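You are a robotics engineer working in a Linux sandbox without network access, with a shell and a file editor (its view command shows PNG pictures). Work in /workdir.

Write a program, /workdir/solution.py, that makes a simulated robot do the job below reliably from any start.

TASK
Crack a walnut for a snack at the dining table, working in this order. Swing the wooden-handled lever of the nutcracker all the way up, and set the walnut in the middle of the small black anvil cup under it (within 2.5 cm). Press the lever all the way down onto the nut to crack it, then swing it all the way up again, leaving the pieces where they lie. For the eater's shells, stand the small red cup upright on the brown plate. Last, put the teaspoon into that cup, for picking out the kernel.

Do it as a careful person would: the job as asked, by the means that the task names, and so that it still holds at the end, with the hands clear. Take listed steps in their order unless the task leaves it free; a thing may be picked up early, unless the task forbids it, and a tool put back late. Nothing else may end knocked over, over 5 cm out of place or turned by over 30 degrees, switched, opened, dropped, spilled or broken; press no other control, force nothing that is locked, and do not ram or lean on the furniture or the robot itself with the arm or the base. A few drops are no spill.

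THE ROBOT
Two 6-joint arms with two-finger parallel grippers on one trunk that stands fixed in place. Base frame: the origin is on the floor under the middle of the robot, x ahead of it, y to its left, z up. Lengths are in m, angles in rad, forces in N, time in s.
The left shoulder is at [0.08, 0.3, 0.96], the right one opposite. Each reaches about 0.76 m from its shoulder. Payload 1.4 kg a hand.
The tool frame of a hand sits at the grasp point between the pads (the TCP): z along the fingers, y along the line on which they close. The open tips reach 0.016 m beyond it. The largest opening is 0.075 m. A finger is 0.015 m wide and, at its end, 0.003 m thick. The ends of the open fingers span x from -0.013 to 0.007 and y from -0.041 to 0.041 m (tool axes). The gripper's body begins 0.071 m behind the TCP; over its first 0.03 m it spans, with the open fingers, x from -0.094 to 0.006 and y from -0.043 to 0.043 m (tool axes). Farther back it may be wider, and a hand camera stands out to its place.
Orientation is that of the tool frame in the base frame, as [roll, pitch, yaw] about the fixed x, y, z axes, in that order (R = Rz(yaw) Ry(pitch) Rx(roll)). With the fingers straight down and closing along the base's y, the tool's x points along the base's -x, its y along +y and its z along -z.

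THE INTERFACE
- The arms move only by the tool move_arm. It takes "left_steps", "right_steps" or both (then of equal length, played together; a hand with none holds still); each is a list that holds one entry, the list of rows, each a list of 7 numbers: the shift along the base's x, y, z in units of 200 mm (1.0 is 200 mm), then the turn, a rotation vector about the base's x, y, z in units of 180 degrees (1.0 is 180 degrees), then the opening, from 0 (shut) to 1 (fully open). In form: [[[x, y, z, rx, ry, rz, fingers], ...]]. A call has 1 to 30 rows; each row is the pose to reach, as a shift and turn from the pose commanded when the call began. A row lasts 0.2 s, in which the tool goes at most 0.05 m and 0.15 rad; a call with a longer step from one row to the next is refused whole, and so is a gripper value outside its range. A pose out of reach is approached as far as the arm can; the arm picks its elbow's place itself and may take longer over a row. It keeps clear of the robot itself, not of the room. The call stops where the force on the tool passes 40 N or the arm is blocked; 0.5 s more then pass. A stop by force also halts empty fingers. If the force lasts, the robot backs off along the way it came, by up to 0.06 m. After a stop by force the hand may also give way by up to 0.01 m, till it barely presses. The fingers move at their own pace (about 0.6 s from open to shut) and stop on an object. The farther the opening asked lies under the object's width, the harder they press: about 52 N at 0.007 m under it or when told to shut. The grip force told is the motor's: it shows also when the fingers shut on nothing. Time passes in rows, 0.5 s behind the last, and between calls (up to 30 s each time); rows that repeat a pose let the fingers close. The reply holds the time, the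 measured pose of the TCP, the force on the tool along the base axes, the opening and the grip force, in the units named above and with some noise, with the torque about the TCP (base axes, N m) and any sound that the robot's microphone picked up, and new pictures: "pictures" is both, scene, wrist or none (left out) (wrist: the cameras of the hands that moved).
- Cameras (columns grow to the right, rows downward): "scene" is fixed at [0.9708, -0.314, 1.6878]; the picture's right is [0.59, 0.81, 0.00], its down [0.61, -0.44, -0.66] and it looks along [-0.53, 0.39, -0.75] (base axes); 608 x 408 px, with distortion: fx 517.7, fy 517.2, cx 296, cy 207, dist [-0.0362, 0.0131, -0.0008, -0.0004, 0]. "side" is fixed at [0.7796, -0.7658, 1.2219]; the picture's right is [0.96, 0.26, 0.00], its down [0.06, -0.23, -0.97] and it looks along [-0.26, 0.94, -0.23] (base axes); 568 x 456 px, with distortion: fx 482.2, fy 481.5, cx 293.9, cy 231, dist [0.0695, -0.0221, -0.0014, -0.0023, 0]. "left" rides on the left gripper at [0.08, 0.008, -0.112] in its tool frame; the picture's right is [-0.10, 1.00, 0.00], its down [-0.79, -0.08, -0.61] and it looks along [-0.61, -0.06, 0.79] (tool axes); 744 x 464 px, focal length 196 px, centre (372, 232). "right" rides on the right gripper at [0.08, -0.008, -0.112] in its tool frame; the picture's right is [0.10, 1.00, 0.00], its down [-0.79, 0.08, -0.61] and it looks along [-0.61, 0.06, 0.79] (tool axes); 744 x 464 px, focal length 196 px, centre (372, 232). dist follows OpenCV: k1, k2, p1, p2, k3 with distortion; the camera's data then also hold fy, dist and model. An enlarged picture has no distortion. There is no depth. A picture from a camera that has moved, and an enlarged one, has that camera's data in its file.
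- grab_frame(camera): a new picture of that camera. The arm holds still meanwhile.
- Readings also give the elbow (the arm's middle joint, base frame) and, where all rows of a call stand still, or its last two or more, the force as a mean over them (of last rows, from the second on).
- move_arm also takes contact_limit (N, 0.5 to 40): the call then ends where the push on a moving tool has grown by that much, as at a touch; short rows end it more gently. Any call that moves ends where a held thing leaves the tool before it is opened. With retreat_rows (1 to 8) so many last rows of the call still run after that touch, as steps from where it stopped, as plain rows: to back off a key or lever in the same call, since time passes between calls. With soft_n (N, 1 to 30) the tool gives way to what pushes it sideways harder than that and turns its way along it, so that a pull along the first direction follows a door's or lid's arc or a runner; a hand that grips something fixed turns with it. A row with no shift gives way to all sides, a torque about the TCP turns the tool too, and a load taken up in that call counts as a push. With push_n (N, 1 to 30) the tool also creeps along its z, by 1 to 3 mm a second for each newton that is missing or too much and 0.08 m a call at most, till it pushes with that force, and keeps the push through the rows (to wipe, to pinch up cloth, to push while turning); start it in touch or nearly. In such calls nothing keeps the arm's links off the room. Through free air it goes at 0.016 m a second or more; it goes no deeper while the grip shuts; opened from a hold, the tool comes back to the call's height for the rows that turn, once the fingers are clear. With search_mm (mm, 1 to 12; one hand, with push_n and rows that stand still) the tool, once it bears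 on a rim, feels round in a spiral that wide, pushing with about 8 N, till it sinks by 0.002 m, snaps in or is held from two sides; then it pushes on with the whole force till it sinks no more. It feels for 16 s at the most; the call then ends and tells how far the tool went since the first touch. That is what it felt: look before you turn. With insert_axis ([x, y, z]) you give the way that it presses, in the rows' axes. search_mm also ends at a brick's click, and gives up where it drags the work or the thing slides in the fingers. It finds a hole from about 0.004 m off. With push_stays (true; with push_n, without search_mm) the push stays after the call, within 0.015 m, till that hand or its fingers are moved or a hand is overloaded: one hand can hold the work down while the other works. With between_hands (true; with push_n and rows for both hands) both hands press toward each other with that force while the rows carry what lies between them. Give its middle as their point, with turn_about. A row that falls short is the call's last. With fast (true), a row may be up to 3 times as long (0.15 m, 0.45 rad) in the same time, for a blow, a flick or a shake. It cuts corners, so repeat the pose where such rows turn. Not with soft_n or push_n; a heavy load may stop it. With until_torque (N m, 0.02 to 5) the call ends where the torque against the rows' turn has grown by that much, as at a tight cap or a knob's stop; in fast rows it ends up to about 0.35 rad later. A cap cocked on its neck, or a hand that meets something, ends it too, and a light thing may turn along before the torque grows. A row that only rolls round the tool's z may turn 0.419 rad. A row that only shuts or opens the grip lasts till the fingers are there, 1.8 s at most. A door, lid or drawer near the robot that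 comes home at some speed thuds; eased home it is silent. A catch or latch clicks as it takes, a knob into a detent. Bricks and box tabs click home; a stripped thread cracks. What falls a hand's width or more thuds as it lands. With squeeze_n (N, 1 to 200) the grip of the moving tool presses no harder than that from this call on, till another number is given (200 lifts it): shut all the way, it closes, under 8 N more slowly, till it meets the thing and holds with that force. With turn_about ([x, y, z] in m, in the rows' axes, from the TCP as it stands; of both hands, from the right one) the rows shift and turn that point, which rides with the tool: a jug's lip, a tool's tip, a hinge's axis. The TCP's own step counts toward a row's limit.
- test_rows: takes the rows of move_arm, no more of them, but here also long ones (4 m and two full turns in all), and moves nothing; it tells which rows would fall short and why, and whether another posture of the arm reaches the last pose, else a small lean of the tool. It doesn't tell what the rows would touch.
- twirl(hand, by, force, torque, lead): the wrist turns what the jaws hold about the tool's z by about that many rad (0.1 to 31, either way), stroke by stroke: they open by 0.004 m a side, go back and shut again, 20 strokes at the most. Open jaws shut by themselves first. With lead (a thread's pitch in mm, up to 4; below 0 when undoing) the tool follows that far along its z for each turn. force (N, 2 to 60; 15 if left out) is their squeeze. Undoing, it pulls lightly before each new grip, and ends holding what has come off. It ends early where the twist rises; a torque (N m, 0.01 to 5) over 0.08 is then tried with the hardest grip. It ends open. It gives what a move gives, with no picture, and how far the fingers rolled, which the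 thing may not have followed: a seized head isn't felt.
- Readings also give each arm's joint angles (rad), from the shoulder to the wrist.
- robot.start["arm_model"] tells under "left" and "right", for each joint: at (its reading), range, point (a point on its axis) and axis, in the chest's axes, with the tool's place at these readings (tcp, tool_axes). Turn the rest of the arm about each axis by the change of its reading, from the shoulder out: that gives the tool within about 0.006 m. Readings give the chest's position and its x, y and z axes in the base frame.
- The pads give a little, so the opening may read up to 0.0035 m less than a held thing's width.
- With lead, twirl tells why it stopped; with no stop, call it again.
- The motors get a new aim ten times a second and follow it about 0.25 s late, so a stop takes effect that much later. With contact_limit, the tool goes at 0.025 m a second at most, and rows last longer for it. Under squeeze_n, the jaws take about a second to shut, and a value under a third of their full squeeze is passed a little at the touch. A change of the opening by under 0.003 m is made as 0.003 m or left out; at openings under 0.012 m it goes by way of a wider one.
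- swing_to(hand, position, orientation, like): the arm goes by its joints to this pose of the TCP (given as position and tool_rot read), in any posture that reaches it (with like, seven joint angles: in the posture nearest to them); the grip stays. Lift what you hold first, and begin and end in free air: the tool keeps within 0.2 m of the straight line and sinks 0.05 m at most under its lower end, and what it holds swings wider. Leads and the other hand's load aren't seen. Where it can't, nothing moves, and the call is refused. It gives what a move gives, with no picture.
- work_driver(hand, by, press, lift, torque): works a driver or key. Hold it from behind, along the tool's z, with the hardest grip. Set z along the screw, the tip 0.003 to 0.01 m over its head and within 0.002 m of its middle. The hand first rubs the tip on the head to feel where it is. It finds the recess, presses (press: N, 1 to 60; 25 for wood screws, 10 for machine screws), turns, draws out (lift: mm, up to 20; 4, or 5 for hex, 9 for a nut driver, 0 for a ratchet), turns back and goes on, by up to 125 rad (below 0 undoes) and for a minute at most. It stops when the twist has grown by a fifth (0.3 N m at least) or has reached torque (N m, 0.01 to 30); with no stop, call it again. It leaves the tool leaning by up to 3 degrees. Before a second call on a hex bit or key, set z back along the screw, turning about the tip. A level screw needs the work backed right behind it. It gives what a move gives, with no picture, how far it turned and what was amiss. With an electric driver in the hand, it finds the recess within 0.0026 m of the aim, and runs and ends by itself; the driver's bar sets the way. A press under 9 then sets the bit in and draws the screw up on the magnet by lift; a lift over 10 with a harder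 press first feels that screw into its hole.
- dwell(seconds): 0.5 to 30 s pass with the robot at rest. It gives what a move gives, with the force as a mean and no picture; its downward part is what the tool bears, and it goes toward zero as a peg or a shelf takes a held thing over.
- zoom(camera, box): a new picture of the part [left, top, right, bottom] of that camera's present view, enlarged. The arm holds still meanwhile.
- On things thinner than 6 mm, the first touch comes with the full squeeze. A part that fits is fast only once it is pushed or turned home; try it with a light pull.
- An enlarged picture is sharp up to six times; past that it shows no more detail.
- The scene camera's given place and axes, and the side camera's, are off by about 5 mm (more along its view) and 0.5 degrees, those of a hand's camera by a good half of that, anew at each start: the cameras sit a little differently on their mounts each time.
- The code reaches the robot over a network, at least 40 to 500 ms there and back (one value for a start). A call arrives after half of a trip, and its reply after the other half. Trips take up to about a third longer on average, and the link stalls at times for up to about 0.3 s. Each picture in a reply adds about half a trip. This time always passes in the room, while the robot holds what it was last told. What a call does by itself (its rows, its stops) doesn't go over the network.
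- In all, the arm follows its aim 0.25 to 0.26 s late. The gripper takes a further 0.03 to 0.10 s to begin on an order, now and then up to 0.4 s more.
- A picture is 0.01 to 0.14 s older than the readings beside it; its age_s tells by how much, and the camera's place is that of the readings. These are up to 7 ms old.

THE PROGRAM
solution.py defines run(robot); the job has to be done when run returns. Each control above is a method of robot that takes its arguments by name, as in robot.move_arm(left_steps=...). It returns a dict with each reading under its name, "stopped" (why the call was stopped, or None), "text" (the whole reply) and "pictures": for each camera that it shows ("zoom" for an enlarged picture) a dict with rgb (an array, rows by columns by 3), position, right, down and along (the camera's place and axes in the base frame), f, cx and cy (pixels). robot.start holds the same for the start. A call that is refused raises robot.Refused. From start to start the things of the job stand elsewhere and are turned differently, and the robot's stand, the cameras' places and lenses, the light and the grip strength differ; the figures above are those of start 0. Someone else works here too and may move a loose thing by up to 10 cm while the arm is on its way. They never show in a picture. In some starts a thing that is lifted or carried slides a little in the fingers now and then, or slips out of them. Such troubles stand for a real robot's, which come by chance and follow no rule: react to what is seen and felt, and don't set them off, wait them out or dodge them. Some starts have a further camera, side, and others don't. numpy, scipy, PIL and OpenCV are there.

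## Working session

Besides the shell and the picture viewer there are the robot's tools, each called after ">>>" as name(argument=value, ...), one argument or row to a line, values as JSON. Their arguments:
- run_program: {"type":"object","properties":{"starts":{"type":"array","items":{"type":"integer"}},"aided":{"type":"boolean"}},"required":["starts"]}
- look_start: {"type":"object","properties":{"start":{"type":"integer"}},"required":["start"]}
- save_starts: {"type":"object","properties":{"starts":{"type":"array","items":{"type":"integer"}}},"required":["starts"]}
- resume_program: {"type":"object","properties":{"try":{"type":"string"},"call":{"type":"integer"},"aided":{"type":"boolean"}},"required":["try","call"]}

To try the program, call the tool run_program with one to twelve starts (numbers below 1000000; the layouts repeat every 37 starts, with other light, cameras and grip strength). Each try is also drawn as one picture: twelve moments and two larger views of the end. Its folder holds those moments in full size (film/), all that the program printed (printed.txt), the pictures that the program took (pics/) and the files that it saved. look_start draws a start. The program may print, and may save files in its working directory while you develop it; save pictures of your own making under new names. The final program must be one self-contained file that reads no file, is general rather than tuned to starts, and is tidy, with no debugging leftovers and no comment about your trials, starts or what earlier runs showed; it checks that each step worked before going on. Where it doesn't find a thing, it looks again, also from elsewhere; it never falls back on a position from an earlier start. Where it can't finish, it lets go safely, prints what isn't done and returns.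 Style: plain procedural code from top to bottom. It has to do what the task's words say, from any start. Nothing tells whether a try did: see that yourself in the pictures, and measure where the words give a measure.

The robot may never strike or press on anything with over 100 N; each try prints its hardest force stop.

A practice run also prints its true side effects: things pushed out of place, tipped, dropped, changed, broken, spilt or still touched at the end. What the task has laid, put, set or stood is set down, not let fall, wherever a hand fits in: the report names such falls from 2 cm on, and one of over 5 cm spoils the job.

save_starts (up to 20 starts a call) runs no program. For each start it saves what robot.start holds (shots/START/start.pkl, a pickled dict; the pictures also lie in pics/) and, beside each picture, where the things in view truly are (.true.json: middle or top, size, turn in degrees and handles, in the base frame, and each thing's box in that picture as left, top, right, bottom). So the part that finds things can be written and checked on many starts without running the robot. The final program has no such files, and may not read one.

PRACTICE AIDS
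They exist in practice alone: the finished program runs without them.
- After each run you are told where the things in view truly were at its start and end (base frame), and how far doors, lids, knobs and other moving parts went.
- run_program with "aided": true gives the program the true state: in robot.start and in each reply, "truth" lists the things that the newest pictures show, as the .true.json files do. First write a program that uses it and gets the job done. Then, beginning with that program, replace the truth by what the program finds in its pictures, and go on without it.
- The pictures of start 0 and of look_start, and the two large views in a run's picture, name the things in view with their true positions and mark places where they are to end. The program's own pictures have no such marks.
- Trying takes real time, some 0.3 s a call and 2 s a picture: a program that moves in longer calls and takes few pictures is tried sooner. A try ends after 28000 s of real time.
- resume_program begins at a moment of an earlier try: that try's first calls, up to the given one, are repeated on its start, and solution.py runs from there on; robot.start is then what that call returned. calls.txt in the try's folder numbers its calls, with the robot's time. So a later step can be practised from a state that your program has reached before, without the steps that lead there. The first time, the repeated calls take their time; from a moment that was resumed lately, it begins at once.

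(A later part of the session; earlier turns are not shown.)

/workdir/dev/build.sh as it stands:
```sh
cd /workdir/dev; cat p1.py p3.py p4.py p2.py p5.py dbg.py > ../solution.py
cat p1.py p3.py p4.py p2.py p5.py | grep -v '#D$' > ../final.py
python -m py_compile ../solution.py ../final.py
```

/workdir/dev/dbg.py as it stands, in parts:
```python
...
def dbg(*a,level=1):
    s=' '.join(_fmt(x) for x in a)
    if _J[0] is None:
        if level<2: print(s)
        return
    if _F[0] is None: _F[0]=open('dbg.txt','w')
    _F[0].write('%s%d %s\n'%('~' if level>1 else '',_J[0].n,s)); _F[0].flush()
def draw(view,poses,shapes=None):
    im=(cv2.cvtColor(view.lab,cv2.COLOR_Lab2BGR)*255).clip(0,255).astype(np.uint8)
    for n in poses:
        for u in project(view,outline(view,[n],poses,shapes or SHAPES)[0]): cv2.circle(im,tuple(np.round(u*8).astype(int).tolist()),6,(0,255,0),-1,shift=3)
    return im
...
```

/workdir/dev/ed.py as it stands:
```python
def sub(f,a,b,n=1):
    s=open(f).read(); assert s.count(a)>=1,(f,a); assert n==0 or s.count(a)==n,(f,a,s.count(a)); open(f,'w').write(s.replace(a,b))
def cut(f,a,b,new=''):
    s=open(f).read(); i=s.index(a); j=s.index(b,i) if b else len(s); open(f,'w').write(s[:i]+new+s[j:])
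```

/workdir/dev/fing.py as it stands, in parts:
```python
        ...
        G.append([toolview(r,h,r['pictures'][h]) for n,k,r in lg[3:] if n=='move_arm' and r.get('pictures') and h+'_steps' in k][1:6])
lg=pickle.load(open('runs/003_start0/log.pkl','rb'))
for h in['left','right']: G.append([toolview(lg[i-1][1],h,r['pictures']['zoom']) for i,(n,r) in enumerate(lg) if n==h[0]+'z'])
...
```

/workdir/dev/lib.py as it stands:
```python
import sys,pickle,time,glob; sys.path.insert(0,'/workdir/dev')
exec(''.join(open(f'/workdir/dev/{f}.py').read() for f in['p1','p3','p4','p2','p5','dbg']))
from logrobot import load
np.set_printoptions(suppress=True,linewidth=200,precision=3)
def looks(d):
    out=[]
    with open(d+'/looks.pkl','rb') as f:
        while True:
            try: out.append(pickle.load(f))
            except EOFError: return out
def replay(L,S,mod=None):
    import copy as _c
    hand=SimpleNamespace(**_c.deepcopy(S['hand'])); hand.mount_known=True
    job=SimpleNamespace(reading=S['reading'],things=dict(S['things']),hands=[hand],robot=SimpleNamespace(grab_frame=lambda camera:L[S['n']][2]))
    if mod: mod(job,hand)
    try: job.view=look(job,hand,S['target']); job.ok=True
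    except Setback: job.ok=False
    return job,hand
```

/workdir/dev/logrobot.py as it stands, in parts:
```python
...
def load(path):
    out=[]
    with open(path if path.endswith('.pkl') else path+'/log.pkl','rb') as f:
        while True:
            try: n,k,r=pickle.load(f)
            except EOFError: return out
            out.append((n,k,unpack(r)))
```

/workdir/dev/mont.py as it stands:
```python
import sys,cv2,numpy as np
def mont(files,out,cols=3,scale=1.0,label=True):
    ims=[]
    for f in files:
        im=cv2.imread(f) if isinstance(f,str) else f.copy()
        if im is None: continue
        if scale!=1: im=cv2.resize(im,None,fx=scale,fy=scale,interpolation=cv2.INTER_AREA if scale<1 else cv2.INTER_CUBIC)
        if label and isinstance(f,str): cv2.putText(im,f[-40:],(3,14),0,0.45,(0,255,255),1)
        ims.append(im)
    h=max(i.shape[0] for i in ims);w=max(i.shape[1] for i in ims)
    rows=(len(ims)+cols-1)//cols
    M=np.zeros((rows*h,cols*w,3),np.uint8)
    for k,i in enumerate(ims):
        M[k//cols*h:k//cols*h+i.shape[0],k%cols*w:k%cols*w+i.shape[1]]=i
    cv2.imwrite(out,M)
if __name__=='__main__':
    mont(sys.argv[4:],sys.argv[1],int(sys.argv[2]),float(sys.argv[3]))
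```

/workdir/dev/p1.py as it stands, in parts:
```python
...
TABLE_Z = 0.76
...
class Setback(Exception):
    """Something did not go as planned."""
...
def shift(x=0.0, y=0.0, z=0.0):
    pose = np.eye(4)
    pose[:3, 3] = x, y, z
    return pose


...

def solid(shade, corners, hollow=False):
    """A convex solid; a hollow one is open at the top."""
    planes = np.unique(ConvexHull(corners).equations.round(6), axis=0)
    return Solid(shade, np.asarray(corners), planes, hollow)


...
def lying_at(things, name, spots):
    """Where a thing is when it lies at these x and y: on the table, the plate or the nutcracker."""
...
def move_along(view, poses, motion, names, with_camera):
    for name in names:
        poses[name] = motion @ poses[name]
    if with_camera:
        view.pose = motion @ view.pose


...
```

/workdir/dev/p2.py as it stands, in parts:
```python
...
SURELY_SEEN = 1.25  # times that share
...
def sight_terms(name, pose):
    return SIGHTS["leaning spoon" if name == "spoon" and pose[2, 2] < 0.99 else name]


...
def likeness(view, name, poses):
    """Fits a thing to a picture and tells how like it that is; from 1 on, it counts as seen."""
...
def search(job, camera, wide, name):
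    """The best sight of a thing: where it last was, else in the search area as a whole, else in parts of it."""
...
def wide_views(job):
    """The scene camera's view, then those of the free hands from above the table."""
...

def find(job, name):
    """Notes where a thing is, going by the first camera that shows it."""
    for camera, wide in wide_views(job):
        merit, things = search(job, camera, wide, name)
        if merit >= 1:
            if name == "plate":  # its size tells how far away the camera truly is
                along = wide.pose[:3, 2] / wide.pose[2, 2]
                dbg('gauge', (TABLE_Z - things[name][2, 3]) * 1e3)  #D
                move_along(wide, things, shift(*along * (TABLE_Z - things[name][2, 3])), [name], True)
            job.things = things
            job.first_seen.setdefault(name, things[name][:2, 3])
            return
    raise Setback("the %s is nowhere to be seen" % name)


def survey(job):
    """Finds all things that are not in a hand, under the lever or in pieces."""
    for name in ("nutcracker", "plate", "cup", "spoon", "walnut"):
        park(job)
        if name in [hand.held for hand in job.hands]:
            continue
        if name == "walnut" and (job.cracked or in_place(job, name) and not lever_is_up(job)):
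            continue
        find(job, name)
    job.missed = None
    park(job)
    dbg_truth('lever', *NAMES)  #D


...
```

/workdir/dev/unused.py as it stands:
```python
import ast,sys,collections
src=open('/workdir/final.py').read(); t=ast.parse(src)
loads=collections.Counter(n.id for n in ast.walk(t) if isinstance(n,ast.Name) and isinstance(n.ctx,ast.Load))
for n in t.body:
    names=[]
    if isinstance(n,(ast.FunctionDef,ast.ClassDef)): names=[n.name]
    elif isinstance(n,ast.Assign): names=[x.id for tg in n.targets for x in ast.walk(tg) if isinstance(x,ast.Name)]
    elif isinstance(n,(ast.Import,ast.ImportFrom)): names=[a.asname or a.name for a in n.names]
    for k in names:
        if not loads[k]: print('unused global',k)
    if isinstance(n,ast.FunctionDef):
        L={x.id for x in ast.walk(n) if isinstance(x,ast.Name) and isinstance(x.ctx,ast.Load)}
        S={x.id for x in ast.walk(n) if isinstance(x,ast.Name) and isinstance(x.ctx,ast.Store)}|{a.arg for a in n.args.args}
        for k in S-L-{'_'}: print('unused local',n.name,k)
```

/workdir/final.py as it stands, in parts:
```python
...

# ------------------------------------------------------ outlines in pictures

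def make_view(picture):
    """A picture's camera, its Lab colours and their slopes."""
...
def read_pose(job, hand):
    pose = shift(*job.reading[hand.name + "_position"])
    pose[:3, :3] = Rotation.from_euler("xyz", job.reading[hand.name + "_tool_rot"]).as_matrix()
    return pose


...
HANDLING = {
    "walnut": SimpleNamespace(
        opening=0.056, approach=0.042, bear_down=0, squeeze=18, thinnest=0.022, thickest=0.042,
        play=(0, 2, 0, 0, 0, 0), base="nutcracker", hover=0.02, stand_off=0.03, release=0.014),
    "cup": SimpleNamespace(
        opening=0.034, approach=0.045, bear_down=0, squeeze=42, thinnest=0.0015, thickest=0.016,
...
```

>>> run_program(
  starts=[99,105,106,107,108,109,110,112,114,116,119,121],
  aided=true,
)

```text
start 99: the program ran to its end; ended at 418 s after 222 calls; force stops 1, the hardest at 45 N; side effects: none; picture: runs/033_start99/film.png
truly, at the start (base frame, m): nutcracker lever middle [0.55, -0.09, 0.803], turned to 10.0 degrees (shut -75.0, open 10.0); walnut middle [0.455, -0.081, 0.775], turned 125.0 degrees; nutcracker anvil top [0.55, 0.032, 0.79], turned 90.0 degrees; custard cup middle [0.399, 0.327, 0.783], turned -121.0 degrees; nut dish middle [0.634, 0.252, 0.772], turned 111.0 degrees; teaspoon middle [0.394, 0.129, 0.762], turned 48.0 degrees; beeswax candle middle [0.65, 0.42, 0.797], turned 90.0 degrees; lever nutcracker middle [0.55, -0.015, 0.799], turned 0.0 degrees; beeswax candle middle [0.72, 0.48, 0.797], turned 90.0 degrees
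truly, at the end (base frame, m): nutcracker lever middle [0.553, 0.033, 1.001], turned to -75.0 degrees (shut -75.0, open 10.0); walnut middle [-20.303, 42.196, -99.985], turned -111.0 degrees; nutcracker anvil top [0.554, 0.031, 0.79], turned 93.0 degrees; custard cup middle [0.635, 0.252, 0.788], turned -144.0 degrees; nut dish middle [0.634, 0.252, 0.772], turned 111.0 degrees; teaspoon middle [0.664, 0.252, 0.804], turned -180.0 degrees
truly, parts that move: nutcracker lever turns from -75 (shut) to 10 (open) degrees: 10 at the start, -75 to 10 on the way, -75 at the end
The job is done.

start 105: the program ran to its end; ended at 430 s after 215 calls; force stops 1, the hardest at 44 N; side effects: none; picture: runs/033_start105/film.png
truly, at the start (base frame, m): nutcracker lever middle [0.6, -0.14, 0.803], turned to 10.0 degrees (shut -75.0, open 10.0); walnut middle [0.486, -0.201, 0.775], turned 77.0 degrees; nutcracker anvil top [0.6, -0.018, 0.79], turned 90.0 degrees; custard cup middle [0.452, 0.306, 0.783], turned 79.0 degrees; nut dish middle [0.639, 0.206, 0.772], turned -88.0 degrees; teaspoon middle [0.493, 0.033, 0.762], turned -87.0 degrees; beeswax candle middle [0.7, 0.37, 0.797], turned 90.0 degrees; lever nutcracker middle [0.6, -0.065, 0.799], turned 0.0 degrees; beeswax candle middle [0.77, 0.43, 0.797], turned 90.0 degrees
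truly, at the end (base frame, m): nutcracker lever middle [0.603, -0.016, 1.001], turned to -75.0 degrees (shut -75.0, open 10.0); walnut middle [-20.25, 42.146, -99.985], turned 60.0 degrees; nutcracker anvil top [0.603, -0.019, 0.79], turned 92.0 degrees; custard cup middle [0.638, 0.205, 0.788], turned 50.0 degrees; nut dish middle [0.639, 0.206, 0.772], turned -88.0 degrees; teaspoon middle [0.625, 0.182, 0.803], turned 55.0 degrees; wooden spoon middle [-0.135, 0.7, 0.918], turned 90.0 degrees
truly, parts that move: nutcracker lever turns from -75 (shut) to 10 (open) degrees: 10 at the start, -75 to 10 on the way, -75 at the end
Setback: the cup is not where it was seen before
The job is done.

start 106: the program ran to its end; ended at 414 s after 209 calls; force stops 1, the hardest at 44 N; side effects: none; picture: runs/033_start106/film.png
truly, at the start (base frame, m): nutcracker lever middle [0.6, -0.14, 0.803], turned to 10.0 degrees (shut -75.0, open 10.0); walnut middle [0.502, 0.026, 0.775], turned -68.0 degrees; nutcracker anvil top [0.6, -0.018, 0.79], turned 90.0 degrees; custard cup middle [0.474, 0.257, 0.783], turned 40.0 degrees; nut dish middle [0.693, 0.196, 0.772], turned 171.0 degrees; teaspoon middle [0.423, 0.055, 0.762], turned -80.0 degrees; beeswax candle middle [0.7, 0.37, 0.797], turned 90.0 degrees; lever nutcracker middle [0.6, -0.065, 0.799], turned 0.0 degrees; beeswax candle middle [0.77, 0.43, 0.797], turned 90.0 degrees
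truly, at the end (base frame, m): nutcracker lever middle [0.605, -0.017, 1.001], turned to -75.0 degrees (shut -75.0, open 10.0); walnut middle [-20.251, 42.145, -99.985], turned -74.0 degrees; nutcracker anvil top [0.605, -0.02, 0.79], turned 94.0 degrees; custard cup middle [0.679, 0.19, 0.788], turned 44.0 degrees; nut dish middle [0.693, 0.196, 0.772], turned 171.0 degrees; teaspoon middle [0.668, 0.162, 0.805], turned 58.0 degrees
truly, parts that move: nutcracker lever turns from -75 (shut) to 10 (open) degrees: 10 at the start, -75 to 10 on the way, -75 at the end
The job is done.

start 107: the program ran to its end; ended at 409 s after 212 calls; force stops 1, the hardest at 43 N; side effects: none; picture: runs/033_start107/film.png
truly, at the start (base frame, m): nutcracker lever middle [0.6, -0.14, 0.803], turned to 10.0 degrees (shut -75.0, open 10.0); walnut middle [0.509, -0.094, 0.775], turned -176.0 degrees; nutcracker anvil top [0.6, -0.018, 0.79], turned 90.0 degrees; custard cup middle [0.455, 0.331, 0.783], turned 114.0 degrees; nut dish middle [0.712, 0.195, 0.772], turned -89.0 degrees; teaspoon middle [0.442, 0.043, 0.762], turned -128.0 degrees; beeswax candle middle [0.7, 0.37, 0.797], turned 90.0 degrees; lever nutcracker middle [0.6, -0.065, 0.799], turned 0.0 degrees; beeswax candle middle [0.77, 0.43, 0.797], turned 90.0 degrees
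truly, at the end (base frame, m): nutcracker lever middle [0.606, -0.018, 1.001], turned to -75.0 degrees (shut -75.0, open 10.0); walnut middle [-20.254, 42.147, -99.985], turned -116.0 degrees; nutcracker anvil top [0.606, -0.021, 0.79], turned 94.0 degrees; custard cup middle [0.704, 0.196, 0.788], turned 53.0 degrees; nut dish middle [0.712, 0.195, 0.772], turned -89.0 degrees; teaspoon middle [0.728, 0.183, 0.804], turned 155.0 degrees
truly, parts that move: nutcracker lever turns from -75 (shut) to 10 (open) degrees: 10 at the start, -75 to 10 on the way, -75 at the end
The job is done.

start 108: the program ran to its end; ended at 374 s after 209 calls; force stops 1, the hardest at 42 N; side effects: none; picture: runs/033_start108/film.png
truly, at the start (base frame, m): nutcracker lever middle [0.6, -0.14, 0.803], turned to 10.0 degrees (shut -75.0, open 10.0); walnut middle [0.457, -0.165, 0.775], turned -51.0 degrees; nutcracker anvil top [0.6, -0.018, 0.79], turned 90.0 degrees; custard cup middle [0.464, 0.232, 0.783], turned -148.0 degrees; nut dish middle [0.646, 0.23, 0.772], turned -2.0 degrees; teaspoon middle [0.453, 0.015, 0.762], turned 17.0 degrees; beeswax candle middle [0.7, 0.37, 0.797], turned 90.0 degrees; lever nutcracker middle [0.6, -0.065, 0.799], turned 0.0 degrees; beeswax candle middle [0.77, 0.43, 0.797], turned 90.0 degrees
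truly, at the end (base frame, m): nutcracker lever middle [0.604, -0.017, 1.001], turned to -75.0 degrees (shut -75.0, open 10.0); walnut middle [-20.251, 42.146, -99.985], turned 54.0 degrees; nutcracker anvil top [0.604, -0.02, 0.79], turned 93.0 degrees; custard cup middle [0.646, 0.233, 0.788], turned -148.0 degrees; nut dish middle [0.646, 0.23, 0.772], turned -2.0 degrees; teaspoon middle [0.642, 0.261, 0.804], turned -78.0 degrees
truly, parts that move: nutcracker lever turns from -75 (shut) to 10 (open) degrees: 10 at the start, -75 to 10 on the way, -75 at the end
The job is done.

start 109: the program ran to its end; ended at 402 s after 213 calls; force stops 1, the hardest at 40 N; side effects: none; picture: runs/033_start109/film.png
truly, at the start (base frame, m): nutcracker lever middle [0.6, -0.09, 0.803], turned to 10.0 degrees (shut -75.0, open 10.0); walnut middle [0.457, -0.064, 0.775], turned -10.0 degrees; nutcracker anvil top [0.6, 0.032, 0.79], turned 90.0 degrees; custard cup middle [0.49, 0.254, 0.783], turned 129.0 degrees; nut dish middle [0.704, 0.256, 0.772], turned -6.0 degrees; teaspoon middle [0.446, 0.054, 0.762], turned 96.0 degrees; beeswax candle middle [0.7, 0.42, 0.797], turned 90.0 degrees; lever nutcracker middle [0.6, -0.015, 0.799], turned 0.0 degrees; beeswax candle middle [0.77, 0.48, 0.797], turned 90.0 degrees
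truly, at the end (base frame, m): nutcracker lever middle [0.61, 0.031, 1.001], turned to -75.0 degrees (shut -75.0, open 10.0); walnut middle [-20.253, 42.19, -99.988], turned -23.0 degrees; nutcracker anvil top [0.61, 0.028, 0.79], turned 97.0 degrees; custard cup middle [0.693, 0.255, 0.788], turned 151.0 degrees; nut dish middle [0.704, 0.256, 0.772], turned -5.0 degrees; teaspoon middle [0.723, 0.257, 0.805], turned -180.0 degrees
truly, parts that move: nutcracker lever turns from -75 (shut) to 10 (open) degrees: 10 at the start, -75 to 10 on the way, -75 at the end
The job is done.

start 110: the program ran to its end; ended at 365 s after 200 calls; force stops 1, the hardest at 44 N; side effects: none; picture: runs/033_start110/film.png
truly, at the start (base frame, m): nutcracker lever middle [0.6, -0.14, 0.803], turned to 10.0 degrees (shut -75.0, open 10.0); walnut middle [0.486, -0.091, 0.775], turned 115.0 degrees; nutcracker anvil top [0.6, -0.018, 0.79], turned 90.0 degrees; custard cup middle [0.458, 0.261, 0.783], turned -85.0 degrees; nut dish middle [0.683, 0.195, 0.772], turned 13.0 degrees; teaspoon middle [0.462, 0.138, 0.762], turned -177.0 degrees; beeswax candle middle [0.7, 0.37, 0.797], turned 90.0 degrees; lever nutcracker middle [0.6, -0.065, 0.799], turned 0.0 degrees; beeswax candle middle [0.77, 0.43, 0.797], turned 90.0 degrees
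truly, at the end (base frame, m): nutcracker lever middle [0.602, -0.016, 1.001], turned to -75.0 degrees (shut -75.0, open 10.0); walnut middle [-20.25, 42.157, -99.986], turned -174.0 degrees; nutcracker anvil top [0.602, -0.019, 0.79], turned 91.0 degrees; custard cup middle [0.683, 0.196, 0.788], turned -99.0 degrees; nut dish middle [0.683, 0.195, 0.772], turned 13.0 degrees; teaspoon middle [0.707, 0.196, 0.806], turned 175.0 degrees
truly, parts that move: nutcracker lever turns from -75 (shut) to 10 (open) degrees: 10 at the start, -75 to 10 on the way, -75 at the end
The job is done.

start 112: the program ran to its end; ended at 514 s after 263 calls; force stops 1, the hardest at 41 N; side effects: none; picture: runs/033_start112/film.png
truly, at the start (base frame, m): nutcracker lever middle [0.6, -0.14, 0.803], turned to 10.0 degrees (shut -75.0, open 10.0); walnut middle [0.504, -0.076, 0.775], turned 144.0 degrees; nutcracker anvil top [0.6, -0.018, 0.79], turned 90.0 degrees; custard cup middle [0.496, 0.214, 0.783], turned 119.0 degrees; nut dish middle [0.707, 0.219, 0.772], turned -83.0 degrees; teaspoon middle [0.454, 0.028, 0.762], turned -127.0 degrees; beeswax candle middle [0.7, 0.37, 0.797], turned 90.0 degrees; lever nutcracker middle [0.6, -0.065, 0.799], turned 0.0 degrees; beeswax candle middle [0.77, 0.43, 0.797], turned 90.0 degrees
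truly, at the end (base frame, m): nutcracker lever middle [0.609, -0.02, 1.001], turned to -75.0 degrees (shut -75.0, open 10.0); walnut middle [-20.254, 42.148, -99.985], turned -130.0 degrees; nutcracker anvil top [0.61, -0.022, 0.79], turned 97.0 degrees; custard cup middle [0.691, 0.222, 0.788], turned 109.0 degrees; nut dish middle [0.707, 0.219, 0.772], turned -83.0 degrees; teaspoon middle [0.683, 0.249, 0.803], turned -66.0 degrees
truly, parts that move: nutcracker lever turns from -75 (shut) to 10 (open) degrees: 10 at the start, -75 to 10 on the way, -75 at the end
Setback: the spoon is not where it was seen before
Setback: the spoon cannot be brought to its place in this grip
The job is done.

start 114: the program ran to its end; ended at 373 s after 211 calls; force stops 1, the hardest at 43 N; side effects: none; picture: runs/033_start114/film.png
truly, at the start (base frame, m): nutcracker lever middle [0.6, -0.14, 0.803], turned to 10.0 degrees (shut -75.0, open 10.0); walnut middle [0.455, -0.188, 0.775], turned 13.0 degrees; nutcracker anvil top [0.6, -0.018, 0.79], turned 90.0 degrees; custard cup middle [0.455, 0.244, 0.783], turned 128.0 degrees; nut dish middle [0.654, 0.224, 0.772], turned 3.0 degrees; teaspoon middle [0.461, 0.017, 0.762], turned -127.0 degrees; beeswax candle middle [0.7, 0.37, 0.797], turned 90.0 degrees; lever nutcracker middle [0.6, -0.065, 0.799], turned 0.0 degrees; beeswax candle middle [0.77, 0.43, 0.797], turned 90.0 degrees
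truly, at the end (base frame, m): nutcracker lever middle [0.605, -0.017, 1.001], turned to -75.0 degrees (shut -75.0, open 10.0); walnut middle [-20.249, 42.146, -99.985], turned 81.0 degrees; nutcracker anvil top [0.605, -0.02, 0.79], turned 94.0 degrees; custard cup middle [0.654, 0.227, 0.788], turned 128.0 degrees; nut dish middle [0.654, 0.224, 0.772], turned 3.0 degrees; teaspoon middle [0.685, 0.223, 0.805], turned 168.0 degrees
truly, parts that move: nutcracker lever turns from -75 (shut) to 10 (open) degrees: 10 at the start, -75 to 10 on the way, -75 at the end
The job is done.

start 116: the program ran to its end; ended at 460 s after 249 calls; force stops 1, the hardest at 42 N; side effects: none; picture: runs/033_start116/film.png
truly, at the start (base frame, m): nutcracker lever middle [0.6, -0.14, 0.803], turned to 10.0 degrees (shut -75.0, open 10.0); walnut middle [0.454, -0.019, 0.775], turned -105.0 degrees; nutcracker anvil top [0.6, -0.018, 0.79], turned 90.0 degrees; custard cup middle [0.46, 0.334, 0.783], turned 131.0 degrees; nut dish middle [0.676, 0.211, 0.772], turned -105.0 degrees; teaspoon middle [0.509, -0.041, 0.762], turned 91.0 degrees; beeswax candle middle [0.7, 0.37, 0.797], turned 90.0 degrees; lever nutcracker middle [0.6, -0.065, 0.799], turned 0.0 degrees; beeswax candle middle [0.77, 0.43, 0.797], turned 90.0 degrees
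truly, at the end (base frame, m): nutcracker lever middle [0.603, -0.017, 1.001], turned to -75.0 degrees (shut -75.0, open 10.0); walnut middle [-20.256, 42.153, -99.986], turned -125.0 degrees; nutcracker anvil top [0.604, -0.02, 0.79], turned 92.0 degrees; custard cup middle [0.676, 0.211, 0.788], turned 123.0 degrees; nut dish middle [0.676, 0.211, 0.772], turned -105.0 degrees; teaspoon middle [0.701, 0.204, 0.803], turned 165.0 degrees
truly, parts that move: nutcracker lever turns from -75 (shut) to 10 (open) degrees: 10 at the start, -75 to 10 on the way, -75 at the end
Setback: no hand can take the spoon to its place
Setback: the spoon slipped out
The job is done.

start 119: the program ran to its end; ended at 403 s after 216 calls; force stops 1, the hardest at 43 N; side effects: none; picture: runs/033_start119/film.png
truly, at the start (base frame, m): nutcracker lever middle [0.6, -0.09, 0.803], turned to 10.0 degrees (shut -75.0, open 10.0); walnut middle [0.497, -0.076, 0.775], turned 169.0 degrees; nutcracker anvil top [0.6, 0.032, 0.79], turned 90.0 degrees; custard cup middle [0.486, 0.221, 0.783], turned -7.0 degrees; nut dish middle [0.664, 0.256, 0.772], turned 4.0 degrees; teaspoon middle [0.49, 0.057, 0.762], turned 81.0 degrees; beeswax candle middle [0.7, 0.42, 0.797], turned 90.0 degrees; lever nutcracker middle [0.6, -0.015, 0.799], turned 0.0 degrees; beeswax candle middle [0.77, 0.48, 0.797], turned 90.0 degrees
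truly, at the end (base frame, m): nutcracker lever middle [0.605, 0.032, 1.001], turned to -75.0 degrees (shut -75.0, open 10.0); walnut middle [-20.254, 42.197, -99.985], turned -118.0 degrees; nutcracker anvil top [0.605, 0.03, 0.79], turned 94.0 degrees; custard cup middle [0.666, 0.257, 0.788], turned -17.0 degrees; nut dish middle [0.664, 0.256, 0.772], turned 4.0 degrees; teaspoon middle [0.693, 0.263, 0.804], turned -179.0 degrees
truly, parts that move: nutcracker lever turns from -75 (shut) to 10 (open) degrees: 10 at the start, -75 to 10 on the way, -75 at the end
The job is done.

start 121: the program ran to its end; ended at 366 s after 202 calls; force stops 1, the hardest at 44 N; side effects: none; picture: runs/033_start121/film.png
truly, at the start (base frame, m): nutcracker lever middle [0.6, -0.14, 0.803], turned to 10.0 degrees (shut -75.0, open 10.0); walnut middle [0.467, -0.126, 0.775], turned -44.0 degrees; nutcracker anvil top [0.6, -0.018, 0.79], turned 90.0 degrees; custard cup middle [0.446, 0.26, 0.783], turned 96.0 degrees; nut dish middle [0.632, 0.214, 0.772], turned -78.0 degrees; teaspoon middle [0.435, 0.12, 0.762], turned 110.0 degrees; beeswax candle middle [0.7, 0.37, 0.797], turned 90.0 degrees; lever nutcracker middle [0.6, -0.065, 0.799], turned 0.0 degrees; beeswax candle middle [0.77, 0.43, 0.797], turned 90.0 degrees
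truly, at the end (base frame, m): nutcracker lever middle [0.604, -0.017, 1.001], turned to -75.0 degrees (shut -75.0, open 10.0); walnut middle [-20.25, 42.146, -99.985], turned 58.0 degrees; nutcracker anvil top [0.604, -0.02, 0.79], turned 93.0 degrees; custard cup middle [0.633, 0.214, 0.788], turned 106.0 degrees; nut dish middle [0.632, 0.214, 0.772], turned -78.0 degrees; teaspoon middle [0.661, 0.216, 0.804], turned -179.0 degrees; wooden spoon middle [-0.135, 0.7, 0.918], turned 90.0 degrees
truly, parts that move: nutcracker lever turns from -75 (shut) to 10 (open) degrees: 10 at the start, -75 to 10 on the way, -75 at the end
The job is done.
```

```bash
cd /workdir && awk '/===== place the walnut/{c++} c>=1' runs/033_start99/dbg.txt | grep -v '^~' | cut -c1-200 | head -14; grep -E "look|mount" runs/033_start99/dbg.txt | head -4; grep "sight scene (walnut" runs/033_start99/dbg.txt | head -4;  cat runs/032_start99/pics/059_right.json; echo; echo; awk '/===== place the spoon/{c++} c>=1' runs/033_start116/dbg.txt | grep -v '^~' | grep -v "TRUE [lnpcw]" | cut -c1-200 | head -70
```

```text
46 ===== place the walnut
46 grip walnut right 0.626 [37.2 17.3 -36.7 -62.5]
46 travel right [198.7 -398.2 968.0] way ([463.2 -78.9 852.2]) 17.3
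48 look right [9.3 -7.9 -3.8] [-0.5 -0.4 -0.2] nut:(0.887,796) lev:(0.878,132) pla:(0.862,58) wal:(0.571,71)
48 grip walnut right 0.589 [38.4 3.3 -39.9 -84.9]
48 travel right [465.5 -86.7 851.8] way ([457.1 -78.6 819.2]) 0
50 look right [10.2 -6.8 -2.7] [-0.9 -0.4 -0.2] nut:(0.871,605) lev:(0.813,91) wal:(0.587,67)
52   settled [0.7 -0.1 0.9] (-2.9,-5.5,0.8)
52    TRUE walnut [455.0 -81.0 775.0] 125 14
52    EST walnut [460.9 -81.3 774.5] 117
54   settled [-0.4 0.2 -0.6] (0.1,1.1,1.3)
55 fingers 0 30.7 14.6
55   took [-1.0 -0.6 -0.9 0.0 0.1 0.1]
55    TRUE walnut [455.0 -81.0 775.0] 124 14
26 mount right [1.1 -3.3 0.3] han:(0.802,157)
27 look right [5.9 -0.5 -1.7] [-0.1 1.6 -0.8] nut:(0.914,277) lev:(0.911,172) wal:(0.0859,63)
29 look right [6.6 -1.7 -1.1] [0.4 2.2 -0.2] nut:(0.844,272) lev:(0.905,168) wal:(0.164,49)
48 look right [9.3 -7.9 -3.8] [-0.5 -0.4 -0.2] nut:(0.887,796) lev:(0.878,132) pla:(0.862,58) wal:(0.571,71)
13 sight scene (walnut,0.459,71,71,52.2,70.7,42.4) [765.9 450.0 774.5] -17 
14 sight scene (walnut,0.462,36,70,42.3,90,16.2) [797.5 541.0 774.5] 113 NO
23 sight scene (walnut,0.562,66,67,48.4,64.6,30.8) [491.3 -73.9 794.5] -99.7 
24 sight scene (walnut,0.714,67,67,52.9,65.5,31.3) [468.3 -82.1 774.5] 121 
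{"position": [0.361, -0.1113, 0.94], "right": [-0.3204, 0.945, -0.0651], "down": [0.3894, 0.1941, 0.9004], "along": [0.8635, 0.2631, -0.4302], "f": 195.7, "cx": 372.0, "cy": 232.0, "age_s": 0.135}

181 ===== place the spoon
181 grip spoon left 0.793 [-31.8 17.3 -24.9 -53.6]
181 travel left [205.2 400.0 969.0] way ([499.0 -17.2 851.4]) 6.94e-14
183 look left [-11.1 10.1 -0.7] [-0.9 -2.3 -0.9] nut:(0.804,618) lev:(0.967,111) spo:(0.918,153)
183 grip spoon None inf None
183 SETBACK no hand can take the spoon to its place
183 travel left [503.8 -15.9 854.2] way ([200.0 400.0 970.0]) 4.82
185 sight scene (nutcracker,0.825,885,945,27.7,57.2,16.5) [594.9 -57.8 760.0] 2.07 
186 sight scene (lever,0.924,284,365,32.1,58.8,5.8) [592.4 37.2 834.0] -74.9 
187 sight scene (plate,0.991,314,314,21.3,46.8,24.7) [669.7 219.1 759.9] -4.32e-11 
187 gauge 0.107
188 sight scene (cup,0.924,179,179,22.7,38,37.5) [670.1 219.4 766.0] -3.96e-11 
189 sight scene (spoon,0.971,157,162,44.1,88.4,6.53) [499.2 -31.0 760.0] 90.7 
189    TRUE spoon [509.0 -41.0 762.0] 91 2
189 ===== place the spoon
189 grip spoon None inf None
189 stopover spoon right [479.6 -22.9 760.0] 90.7
189 travel right [198.6 -399.7 969.4] way ([499.3 -34.3 851.7]) -6.94e-14
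191 look right [-9.3 6.6 -1.9] [0.8 -2.1 1.3] nut:(0.851,556) lev:(1,1) pla:(0.468,93) cup:(0.81,14) spo:(0.923,148)
191 grip spoon None inf None
191 stopover spoon right [479.6 -22.9 760.0] 90.5
191 travel right [502.3 -43.6 849.9] way ([498.1 -34.7 801.7]) 0
193 look right [-9.2 7.1 -2.0] [0.8 -2.2 1.3] nut:(0.783,538) lev:(0.561,2) pla:(0.525,60) cup:(0.5,10) spo:(0.943,154)
195   settled [1.3 1.1 1.5] (-4.6,-2.6,1.6)
195    TRUE spoon [509.0 -41.0 762.0] 91 2
195    EST spoon [498.2 -31.8 760.0] 90.5
197   settled [-0.8 0.0 -1.0] (-0.1,-1.1,1.1)
199 fingers 0 5.3 29.2
199   took [-1.4 -2.2 -2.2 -0.1 0.2 -0.2]
199    TRUE spoon [508.0 -41.0 762.0] 90 2
200 STOP stopped in row 5 (right hand): the held thing left the tool; the commanded pose is now the measured one
201 SETBACK the spoon slipped out
201 travel right [496.8 -38.1 796.3] way ([200.0 -400.0 970.0]) 1.75
203 sight scene (nutcracker,0.847,885,945,27.6,57.3,16.6) [595.0 -57.7 760.0] 2.05 
204 sight scene (lever,0.934,282,365,31.6,56.9,5.76) [593.4 37.3 834.0] -74.9 
205 sight scene (plate,0.986,314,314,21.3,47.2,24.7) [669.9 218.9 760.1] -3.97e-11 
205 gauge -0.102
206 sight scene (cup,0.934,179,179,22.7,37.7,37.2) [670.0 219.2 766.0] -4.18e-11 
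208 sight scene (spoon,0.978,157,162,43.6,87.7,6.66) [492.6 -35.2 760.0] 92.3 
208    TRUE spoon [503.0 -45.0 762.0] 92 2
208 ===== place the spoon
208 grip spoon left 0.828 [-32.7 18.3 -24.2 -51.0]
208 travel left [201.5 398.7 967.2] way ([492.0 -21.5 851.4]) 0.0434
210 look left [-10.0 9.0 -1.2] [-0.9 -2.0 -0.7] nut:(0.835,597) lev:(0.92,128) spo:(0.92,153)
210 grip spoon left 0.781 [-32.8 18.2 -24.3 -51.3]
210 travel left [497.0 -22.4 858.1] way ([490.8 -22.0 801.4]) 6.94e-14
212 look left [-11.4 8.2 0.7] [-0.7 -1.7 0.0] nut:(0.68,604) lev:(0.845,86) spo:(0.885,156)
214   settled [-1.7 -1.2 1.9] (-0.4,-0.3,0.8)
214    TRUE spoon [503.0 -45.0 762.0] 92 2
214    EST spoon [491.7 -38.1 760.0] 93.2
217   settled [-0.4 -0.4 1.2] (-0.9,1.8,1)
219 fingers 0 5.3 29.2
219   took [0.4 1.7 -0.9 0.6 0.4 -0.1]
219    TRUE spoon [503.0 -45.0 762.0] 93 2
221 look left [-12.1 8.2 0.1] [-0.7 -1.4 0.3] nut:(0.665,695) lev:(0.889,45) loa:(0.949,79)
221   regrip [-0.3 -0.2 1.4 -0.3 3.0 0.0]
221   place 0.913
221 travel left [488.3 -21.5 791.5] way ([488.3 -21.5 803.5],[486.7 215.2 895.2],[686.7 215.2 870.2]) -0.749
223 look left [-16.3 7.8 2.1] [-0.7 -1.8 -1.4] nut:(0.718,602) lev:(0.818,45) loa:(0.908,78)
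223   regrip [-1.3 -0.0 0.1 0.3 -2.6 -0.0]
223 travel left [480.2 -13.0 798.1] way ([360.2 -13.0 823.1],[626.7 215.2 882.2],[686.7 215.2 870.2]) -0.0789
225 look left [-16.7 6.3 4.2] [-0.7 -1.4 -0.3] nut:(0.713,651) lev:(0.796,157) loa:(0.884,82)
225   regrip [1.0 0.2 0.2 -0.1 1.0 0.0]
225 travel left [382.6 -14.5 811.5] way ([322.6 -14.5 811.5],[626.7 215.2 882.2],[686.7 215.2 870.2]) -0.119
227 look left [-18.8 6.2 3.1] [-0.5 -1.9 -0.9] nut:(0.742,512) lev:(0.817,106) pla:(0.787,55) loa:(0.784,76)
227   regrip [0.2 -0.2 -1.6 -0.0 0.1 0.0]
227 travel left [347.9 6.6 808.9] way ([347.9 6.6 858.9],[686.7 215.2 870.2],[686.7 215.2 870.2]) -1.2
229 look left [-17.0 8.1 4.2] [-0.6 -2.1 -1.4] nut:(0.706,404) lev:(0.682,81) pla:(0.699,147) cup:(0.824,119) loa:(0.871,79)
229   regrip [-0.7 0.1 0.4 0.1 -0.6 -0.0]
229 travel left [387.0 32.6 857.5] way ([387.0 32.6 857.5],[686.7 215.2 882.2],[686.7 215.2 870.2]) 0
```

```bash
cd /workdir && export OMP_NUM_THREADS=1 OPENBLAS_NUM_THREADS=1 && cat > dev/r99.py <<'EOF'
from lib import *
import lib, json
d='/workdir/runs/033_start99'
L=load(d+'/log.pkl') if True else None
S=[s for s in looks(d) if s['n']==48][0]
pic0=L[48][2]['pictures']['right']
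job0=SimpleNamespace(reading=S['reading']); h0=SimpleNamespace(name='right')
mount=inv(read_pose(job0,h0))@make_view(pic0).pose
ims=[]
def dv(job,view,poses,shapes=None): ims.append(draw(view,poses,shapes))
lib.dbg_view=dv
for n in ('059','071','082','095'):
    j=json.load(open(f'/workdir/runs/032_start99/pics/{n}_right.json')); j['rgb']=cv2.imread(f'/workdir/runs/032_start99/pics/{n}_right.png')[...,::-1].copy()
    P=make_view(j).pose@inv(mount)
    S2=dict(S); S2['reading']=dict(S['reading'],right_position=P[:3,3],right_tool_rot=Rotation.from_matrix(P[:3,:3]).as_euler('xyz'))
    job,hand=replay({48:(0,0,{'pictures':{'right':j}})},S2); print(n,job.ok)
from mont import mont
mont([i[40:260,280:560] for i in ims],'/tmp/m.png',2,2.5)
EOF
cd dev && python r99.py
```

```text
look right [6.7 -6.6 -4.5] [-1.1 0.0 -1.2] nut:(0.894,583) lev:(0.667,15) pla:(0.564,115) cup:(0.806,68) spo:(0.762,160) wal:(0.672,66)
059 True
look right [6.2 -6.6 -4.8] [-1.0 -0.1 -1.1] nut:(0.877,629) lev:(0.748,46) pla:(0.698,149) spo:(0.529,134) wal:(0.774,65)
071 True
look right [6.1 -6.7 -5.9] [-0.8 -0.6 -1.0] nut:(0.827,661) lev:(0.681,59) pla:(0.768,160) spo:(0.874,68) wal:(0.706,66)
082 True
look right [6.2 -5.3 -3.8] [-1.3 0.4 -1.8] nut:(0.803,542) lev:(0,1) pla:(0.144,85) cup:(0.925,93) spo:(0.512,148) wal:(0.68,69)
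095 True
```

```bash
cd /workdir/dev && export OMP_NUM_THREADS=1 OPENBLAS_NUM_THREADS=1 && sed -i 's/print(n,job.ok)/print(n,job.ok,P[:3,3])/' r99.py && python r99.py | grep -v ^look; sed -n '/^def sight(/,/^def expected/p' p2.py | cut -c1-150
```

```text
059 True [ 0.477 -0.077  0.877]
071 True [ 0.479 -0.077  0.877]
082 True [ 0.479 -0.076  0.876]
095 True [ 0.459 -0.089  0.854]
def sight(job, camera, wide, name, others, candidates):
    """A thing's likeness in a close-up near one of some poses, and the other things with it added."""
    view = close_up(job, camera, wide, np.vstack([corners_of(name, pose) for pose in candidates]), 0.06)
    trials = [{**others, name: pose} for pose in candidates]
    _, poses = max([(likeness(view, name, poses), poses) for poses in trials], key=first)
    align(view, poses, name, 2 * sight_terms(name, poses[name])[1], [name])
    merit = likeness(view, name, poses)
    dbg('sight', camera, getattr(view, 'note', name), poses[name][:3, 3] * 1e3, lever_angle(poses) / DEG if name == 'lever' else heading(poses[name]) 
    if merit >= 1 and name == "nutcracker":
        levers = [lever_pose(poses[name], angle) for angle in np.linspace(LEVER_DOWN, LEVER_UP, 35)]
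        lever_merit, poses = sight(job, camera, wide, "lever", poses, levers)
        poses["lever"] = lever_pose(poses[name], lever_angle(poses))
        merit = min(merit, lever_merit)
    return merit, poses


def expected_poses(job, name):
```

```bash
cd /workdir/dev && cat > st.py <<'EOF'
import re,glob,sys,numpy as np,collections
res=collections.defaultdict(list)
for f in sorted(sum([glob.glob(f'/workdir/runs/{r}_*/dbg.txt') for r in sys.argv[1:]],[])):
    pend=[]
    for l in open(f):
        m=re.match(r'(\d+) sight (\w+) \((\w+),([^)]*)\) \[([^]]*)\] (\S+) ?(NO)?',l)
        if m: pend.append(m)
        t=re.match(r'\d+ +TRUE (\w+) \[([^]]*)\]',l)
        if t:
            T=np.array(t[2].split(),float)
            for m in [m for m in pend if m[3]==t[1]]:
                p=np.array(m[5].split(),float); v=[float(x) for x in m[4].split(',')]
                ok=np.linalg.norm(p[:2]-T[:2])<32
                res[(m[3],ok)].append((v[0],bool(m[7]),f.split('/')[3],m[1],m[2],v[1:],p.tolist()))
            pend=[m for m in pend if m[3]!=t[1]]
for n in ('walnut','cup','spoon','plate'):
    a=sorted(res[(n,True)]); b=sorted([x for x in res[(n,False)] if not x[1]],reverse=True)
    print(n,len(a),np.percentile([x[0] for x in a],[1,5,25,50]).round(2),'rejected true',sum(x[1] for x in a))
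    for x in a[:4]: print('  low true',x)
    for x in [x for x in a if x[1]][:6]: print('  rej true',x)
    for x in b[:8]: print('  false acc',x)
EOF
python st.py 028 029 030 031 033
```

```text
walnut 202 [0.51 0.6  0.71 0.79] rejected true 6
  low true (0.496, False, '028_start44', '13', 'scene', [67.0, 67.0, 64.5, 69.4, 34.0], [334.8, 195.3, 774.5])
  low true (0.503, False, '030_start75', '53', 'scene', [72.0, 67.0, 41.6, 62.6, 29.3], [531.6, -76.2, 794.5])
  low true (0.508, False, '028_start57', '13', 'scene', [68.0, 68.0, 40.3, 66.0, 26.7], [449.7, -100.4, 774.5])
  low true (0.513, False, '030_start75', '13', 'scene', [69.0, 72.0, 42.9, 63.1, 29.3], [506.4, -82.0, 774.5])
  rej true (0.747, True, '031_start86', '66', 'scene', [50.0, 70.0, 32.2, -2.28, 3.83], [483.8, -103.1, 774.5])
  rej true (0.765, True, '031_start86', '54', 'scene', [49.0, 70.0, 32.0, -1.6, 3.81], [483.8, -103.0, 774.5])
  rej true (0.77, True, '030_start53', '61', 'scene', [34.0, 72.0, 35.3, 17.7, 3.01], [602.2, -11.6, 805.5])
  rej true (0.783, True, '031_start53', '68', 'scene', [32.0, 72.0, 35.4, 15.8, 3.27], [602.3, -11.6, 805.5])
  rej true (0.816, True, '031_start53', '79', 'scene', [35.0, 71.0, 35.3, 27.8, 3.15], [601.9, -13.8, 804.5])
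  rej true (0.868, True, '030_start83', '64', 'scene', [67.0, 67.0, 80.2, 84.0, 43.6], [615.2, -12.1, 805.5])
  false acc (0.562, False, '033_start99', '23', 'scene', [66.0, 67.0, 48.4, 64.6, 30.8], [491.3, -73.9, 794.5])
  false acc (0.459, False, '033_start99', '13', 'scene', [71.0, 71.0, 52.2, 70.7, 42.4], [765.9, 450.0, 774.5])
cup 612 [0.65 0.75 0.85 0.91] rejected true 91
  low true (0.626, False, '029_start71', '157', 'scene', [179.0, 179.0, 16.6, 35.6, 33.1], [649.4, 237.8, 766.0])
  low true (0.637, False, '031_start84', '34', 'scene', [140.0, 178.0, 15.2, 34.6, 32.5], [447.2, 251.4, 760.0])
  low true (0.638, False, '029_start71', '63', 'scene', [179.0, 179.0, 16.1, 35.4, 34.0], [466.1, 237.9, 760.0])
  low true (0.639, False, '031_start84', '196', 'scene', [176.0, 179.0, 14.3, 33.5, 29.9], [636.9, 208.1, 766.0])
  rej true (0.833, True, '028_start58', '177', 'scene', [145.0, 178.0, 40.4, 56.6, 41.2], [446.5, 219.4, 760.0])
  rej true (0.84, True, '028_start58', '32', 'scene', [147.0, 178.0, 53.1, 66.3, 37.7], [446.6, 219.3, 760.0])
  rej true (0.851, True, '028_start58', '77', 'scene', [147.0, 178.0, 53.5, 66.3, 37.8], [446.5, 219.3, 760.0])
  rej true (0.933, True, '028_start53', '486', 'scene', [182.0, 182.0, 25.8, 24.7, 16.2], [470.4, 296.4, 760.0])
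  rej true (0.933, True, '028_start53', '564', 'scene', [182.0, 182.0, 26.3, 25.4, 16.5], [470.4, 296.4, 760.0])
  rej true (0.935, True, '028_start53', '230', 'scene', [182.0, 182.0, 25.8, 25.6, 16.4], [470.3, 296.4, 760.0])
spoon 528 [0.65 0.84 0.93 0.96] rejected true 10
  low true (0.305, True, '031_start53', '191', 'scene', [156.0, 162.0, 64.4, 73.9, 30.0], [463.8, 7.2, 760.0])
  low true (0.368, True, '030_start82', '193', 'scene', [160.0, 166.0, 31.6, 34.9, 23.1], [704.6, 254.7, 806.5])
  low true (0.535, True, '030_start78', '197', 'left', [129.0, 162.0, 33.6, 77.0, 9.75], [620.9, 152.6, 804.3])
  low true (0.643, True, '030_start78', '181', 'scene', [115.0, 162.0, 93.1, 35.2, 2.38], [604.4, 168.3, 766.0])
  rej true (0.305, True, '031_start53', '191', 'scene', [156.0, 162.0, 64.4, 73.9, 30.0], [463.8, 7.2, 760.0])
  rej true (0.368, True, '030_start82', '193', 'scene', [160.0, 166.0, 31.6, 34.9, 23.1], [704.6, 254.7, 806.5])
  rej true (0.535, True, '030_start78', '197', 'left', [129.0, 162.0, 33.6, 77.0, 9.75], [620.9, 152.6, 804.3])
  rej true (0.643, True, '030_start78', '181', 'scene', [115.0, 162.0, 93.1, 35.2, 2.38], [604.4, 168.3, 766.0])
  rej true (0.644, True, '030_start79', '317', 'scene', [109.0, 162.0, 36.0, 95.9, 7.84], [619.1, 59.6, 780.0])
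  rej true (0.651, True, '030_start78', '192', 'scene', [114.0, 162.0, 92.8, 35.2, 2.57], [604.6, 168.5, 766.0])
  false acc (0.741, False, '030_start82', '264', 'scene', [156.0, 162.0, 48.9, 69.8, 21.8], [252.0, 239.5, 760.0])
  false acc (0.737, False, '030_start82', '216', 'scene', [156.0, 162.0, 49.8, 70.3, 22.0], [249.1, 239.7, 760.0])
  false acc (0.727, False, '030_start82', '240', 'scene', [156.0, 162.0, 48.3, 69.1, 21.8], [250.9, 239.5, 760.0])
  false acc (0.714, False, '030_start82', '311', 'scene', [156.0, 162.0, 48.3, 69.8, 21.7], [252.4, 239.5, 760.0])
  false acc (0.714, False, '030_start82', '231', 'scene', [156.0, 162.0, 49.0, 69.4, 21.7], [250.0, 239.6, 760.0])
  false acc (0.711, False, '030_start82', '253', 'scene', [156.0, 162.0, 48.8, 69.3, 21.6], [249.8, 239.5, 760.0])
  false acc (0.706, False, '030_start82', '324', 'scene', [156.0, 162.0, 47.7, 69.1, 20.9], [255.3, 239.3, 760.0])
  false acc (0.698, False, '030_start82', '300', 'scene', [156.0, 162.0, 48.9, 69.7, 21.7], [250.9, 239.5, 760.0])
plate 523 [0.5  0.55 0.95 0.99] rejected true 0
  low true (0.467, False, '028_start55', '205', 'scene', [314.0, 314.0, 22.9, 46.0, 19.7], [679.6, 306.2, 760.0])
  low true (0.475, False, '028_start55', '235', 'scene', [309.0, 314.0, 21.2, 46.5, 19.6], [679.6, 306.1, 760.0])
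  low true (0.483, False, '028_start55', '83', 'scene', [314.0, 314.0, 45.2, 41.8, 16.3], [678.8, 306.6, 760.0])
  low true (0.489, False, '028_start60', '194', 'scene', [314.0, 314.0, 15.6, 39.6, 16.4], [664.9, 213.6, 760.0])
```

```bash
cd /workdir/dev && sed -n '/^def find(/,/^def survey/p' p2.py && cat > e2.py <<'EOF'
from ed import *
sub('p2.py','''def sight(job, camera, wide, name, others, candidates):
''','''def grounded(view, name, poses):
    """A loose thing's pose, moved down the line of sight if it would hang in the air."""
    pose = poses[name]
    ray = pose[:3, 3] - view.pose[:3, 3]
    gap = pose[2, 3] - lying_at(poses, name, pose[None, :2, 3])[0, 2]
    return shift(*-ray * gap / ray[2]) @ pose if gap > 0.005 and not leans(pose) else pose


def sight(job, camera, wide, name, others, candidates):
''')
sub('p2.py','''    merit = likeness(view, name, poses)
    dbg(''','''    if name in HANDLING:
        poses[name] = grounded(view, name, poses)
    merit = likeness(view, name, poses)
    dbg(''')
sub('p2.py','name == "spoon" and pose[2, 2] < 0.99 else','name == "spoon" and leans(pose) else')
sub('p1.py','''def solid(shade''','''def leans(pose):
    return pose[2, 2] < 0.99


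def solid(shade''')
cut('p2.py','def find(job','def survey(','''def find(job, name):
    """Notes where a thing is, going by the first camera that shows it; after a miss, that shows it surely."""
    best = 0, None, None
    for camera, wide in wide_views(job):
        best = max(best, (*search(job, camera, wide, name), wide), key=first)
        if best[0] >= (SURELY_SEEN if name == job.missed else 1):
            break
    merit, things, wide = best
    if merit < 1:
        raise Setback("the %s is nowhere to be seen" % name)
    if name == "plate":  # its size tells how far away the camera truly is
        along = wide.pose[:3, 2] / wide.pose[2, 2]
        dbg('gauge', (TABLE_Z - things[name][2, 3]) * 1e3)  #D
        move_along(wide, things, shift(*along * (TABLE_Z - things[name][2, 3])), [name], True)
    job.things = things
    job.first_seen.setdefault(name, things[name][:2, 3])


''')
EOF
python e2.py && sh build.sh && python unused.py
```

```text
def find(job, name):
    """Notes where a thing is, going by the first camera that shows it."""
    for camera, wide in wide_views(job):
        merit, things = search(job, camera, wide, name)
        if merit >= 1:
            if name == "plate":  # its size tells how far away the camera truly is
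                along = wide.pose[:3, 2] / wide.pose[2, 2]
                dbg('gauge', (TABLE_Z - things[name][2, 3]) * 1e3)  #D
                move_along(wide, things, shift(*along * (TABLE_Z - things[name][2, 3])), [name], True)
            job.things = things
            job.first_seen.setdefault(name, things[name][:2, 3])
            return
    raise Setback("the %s is nowhere to be seen" % name)


def survey(job):
```

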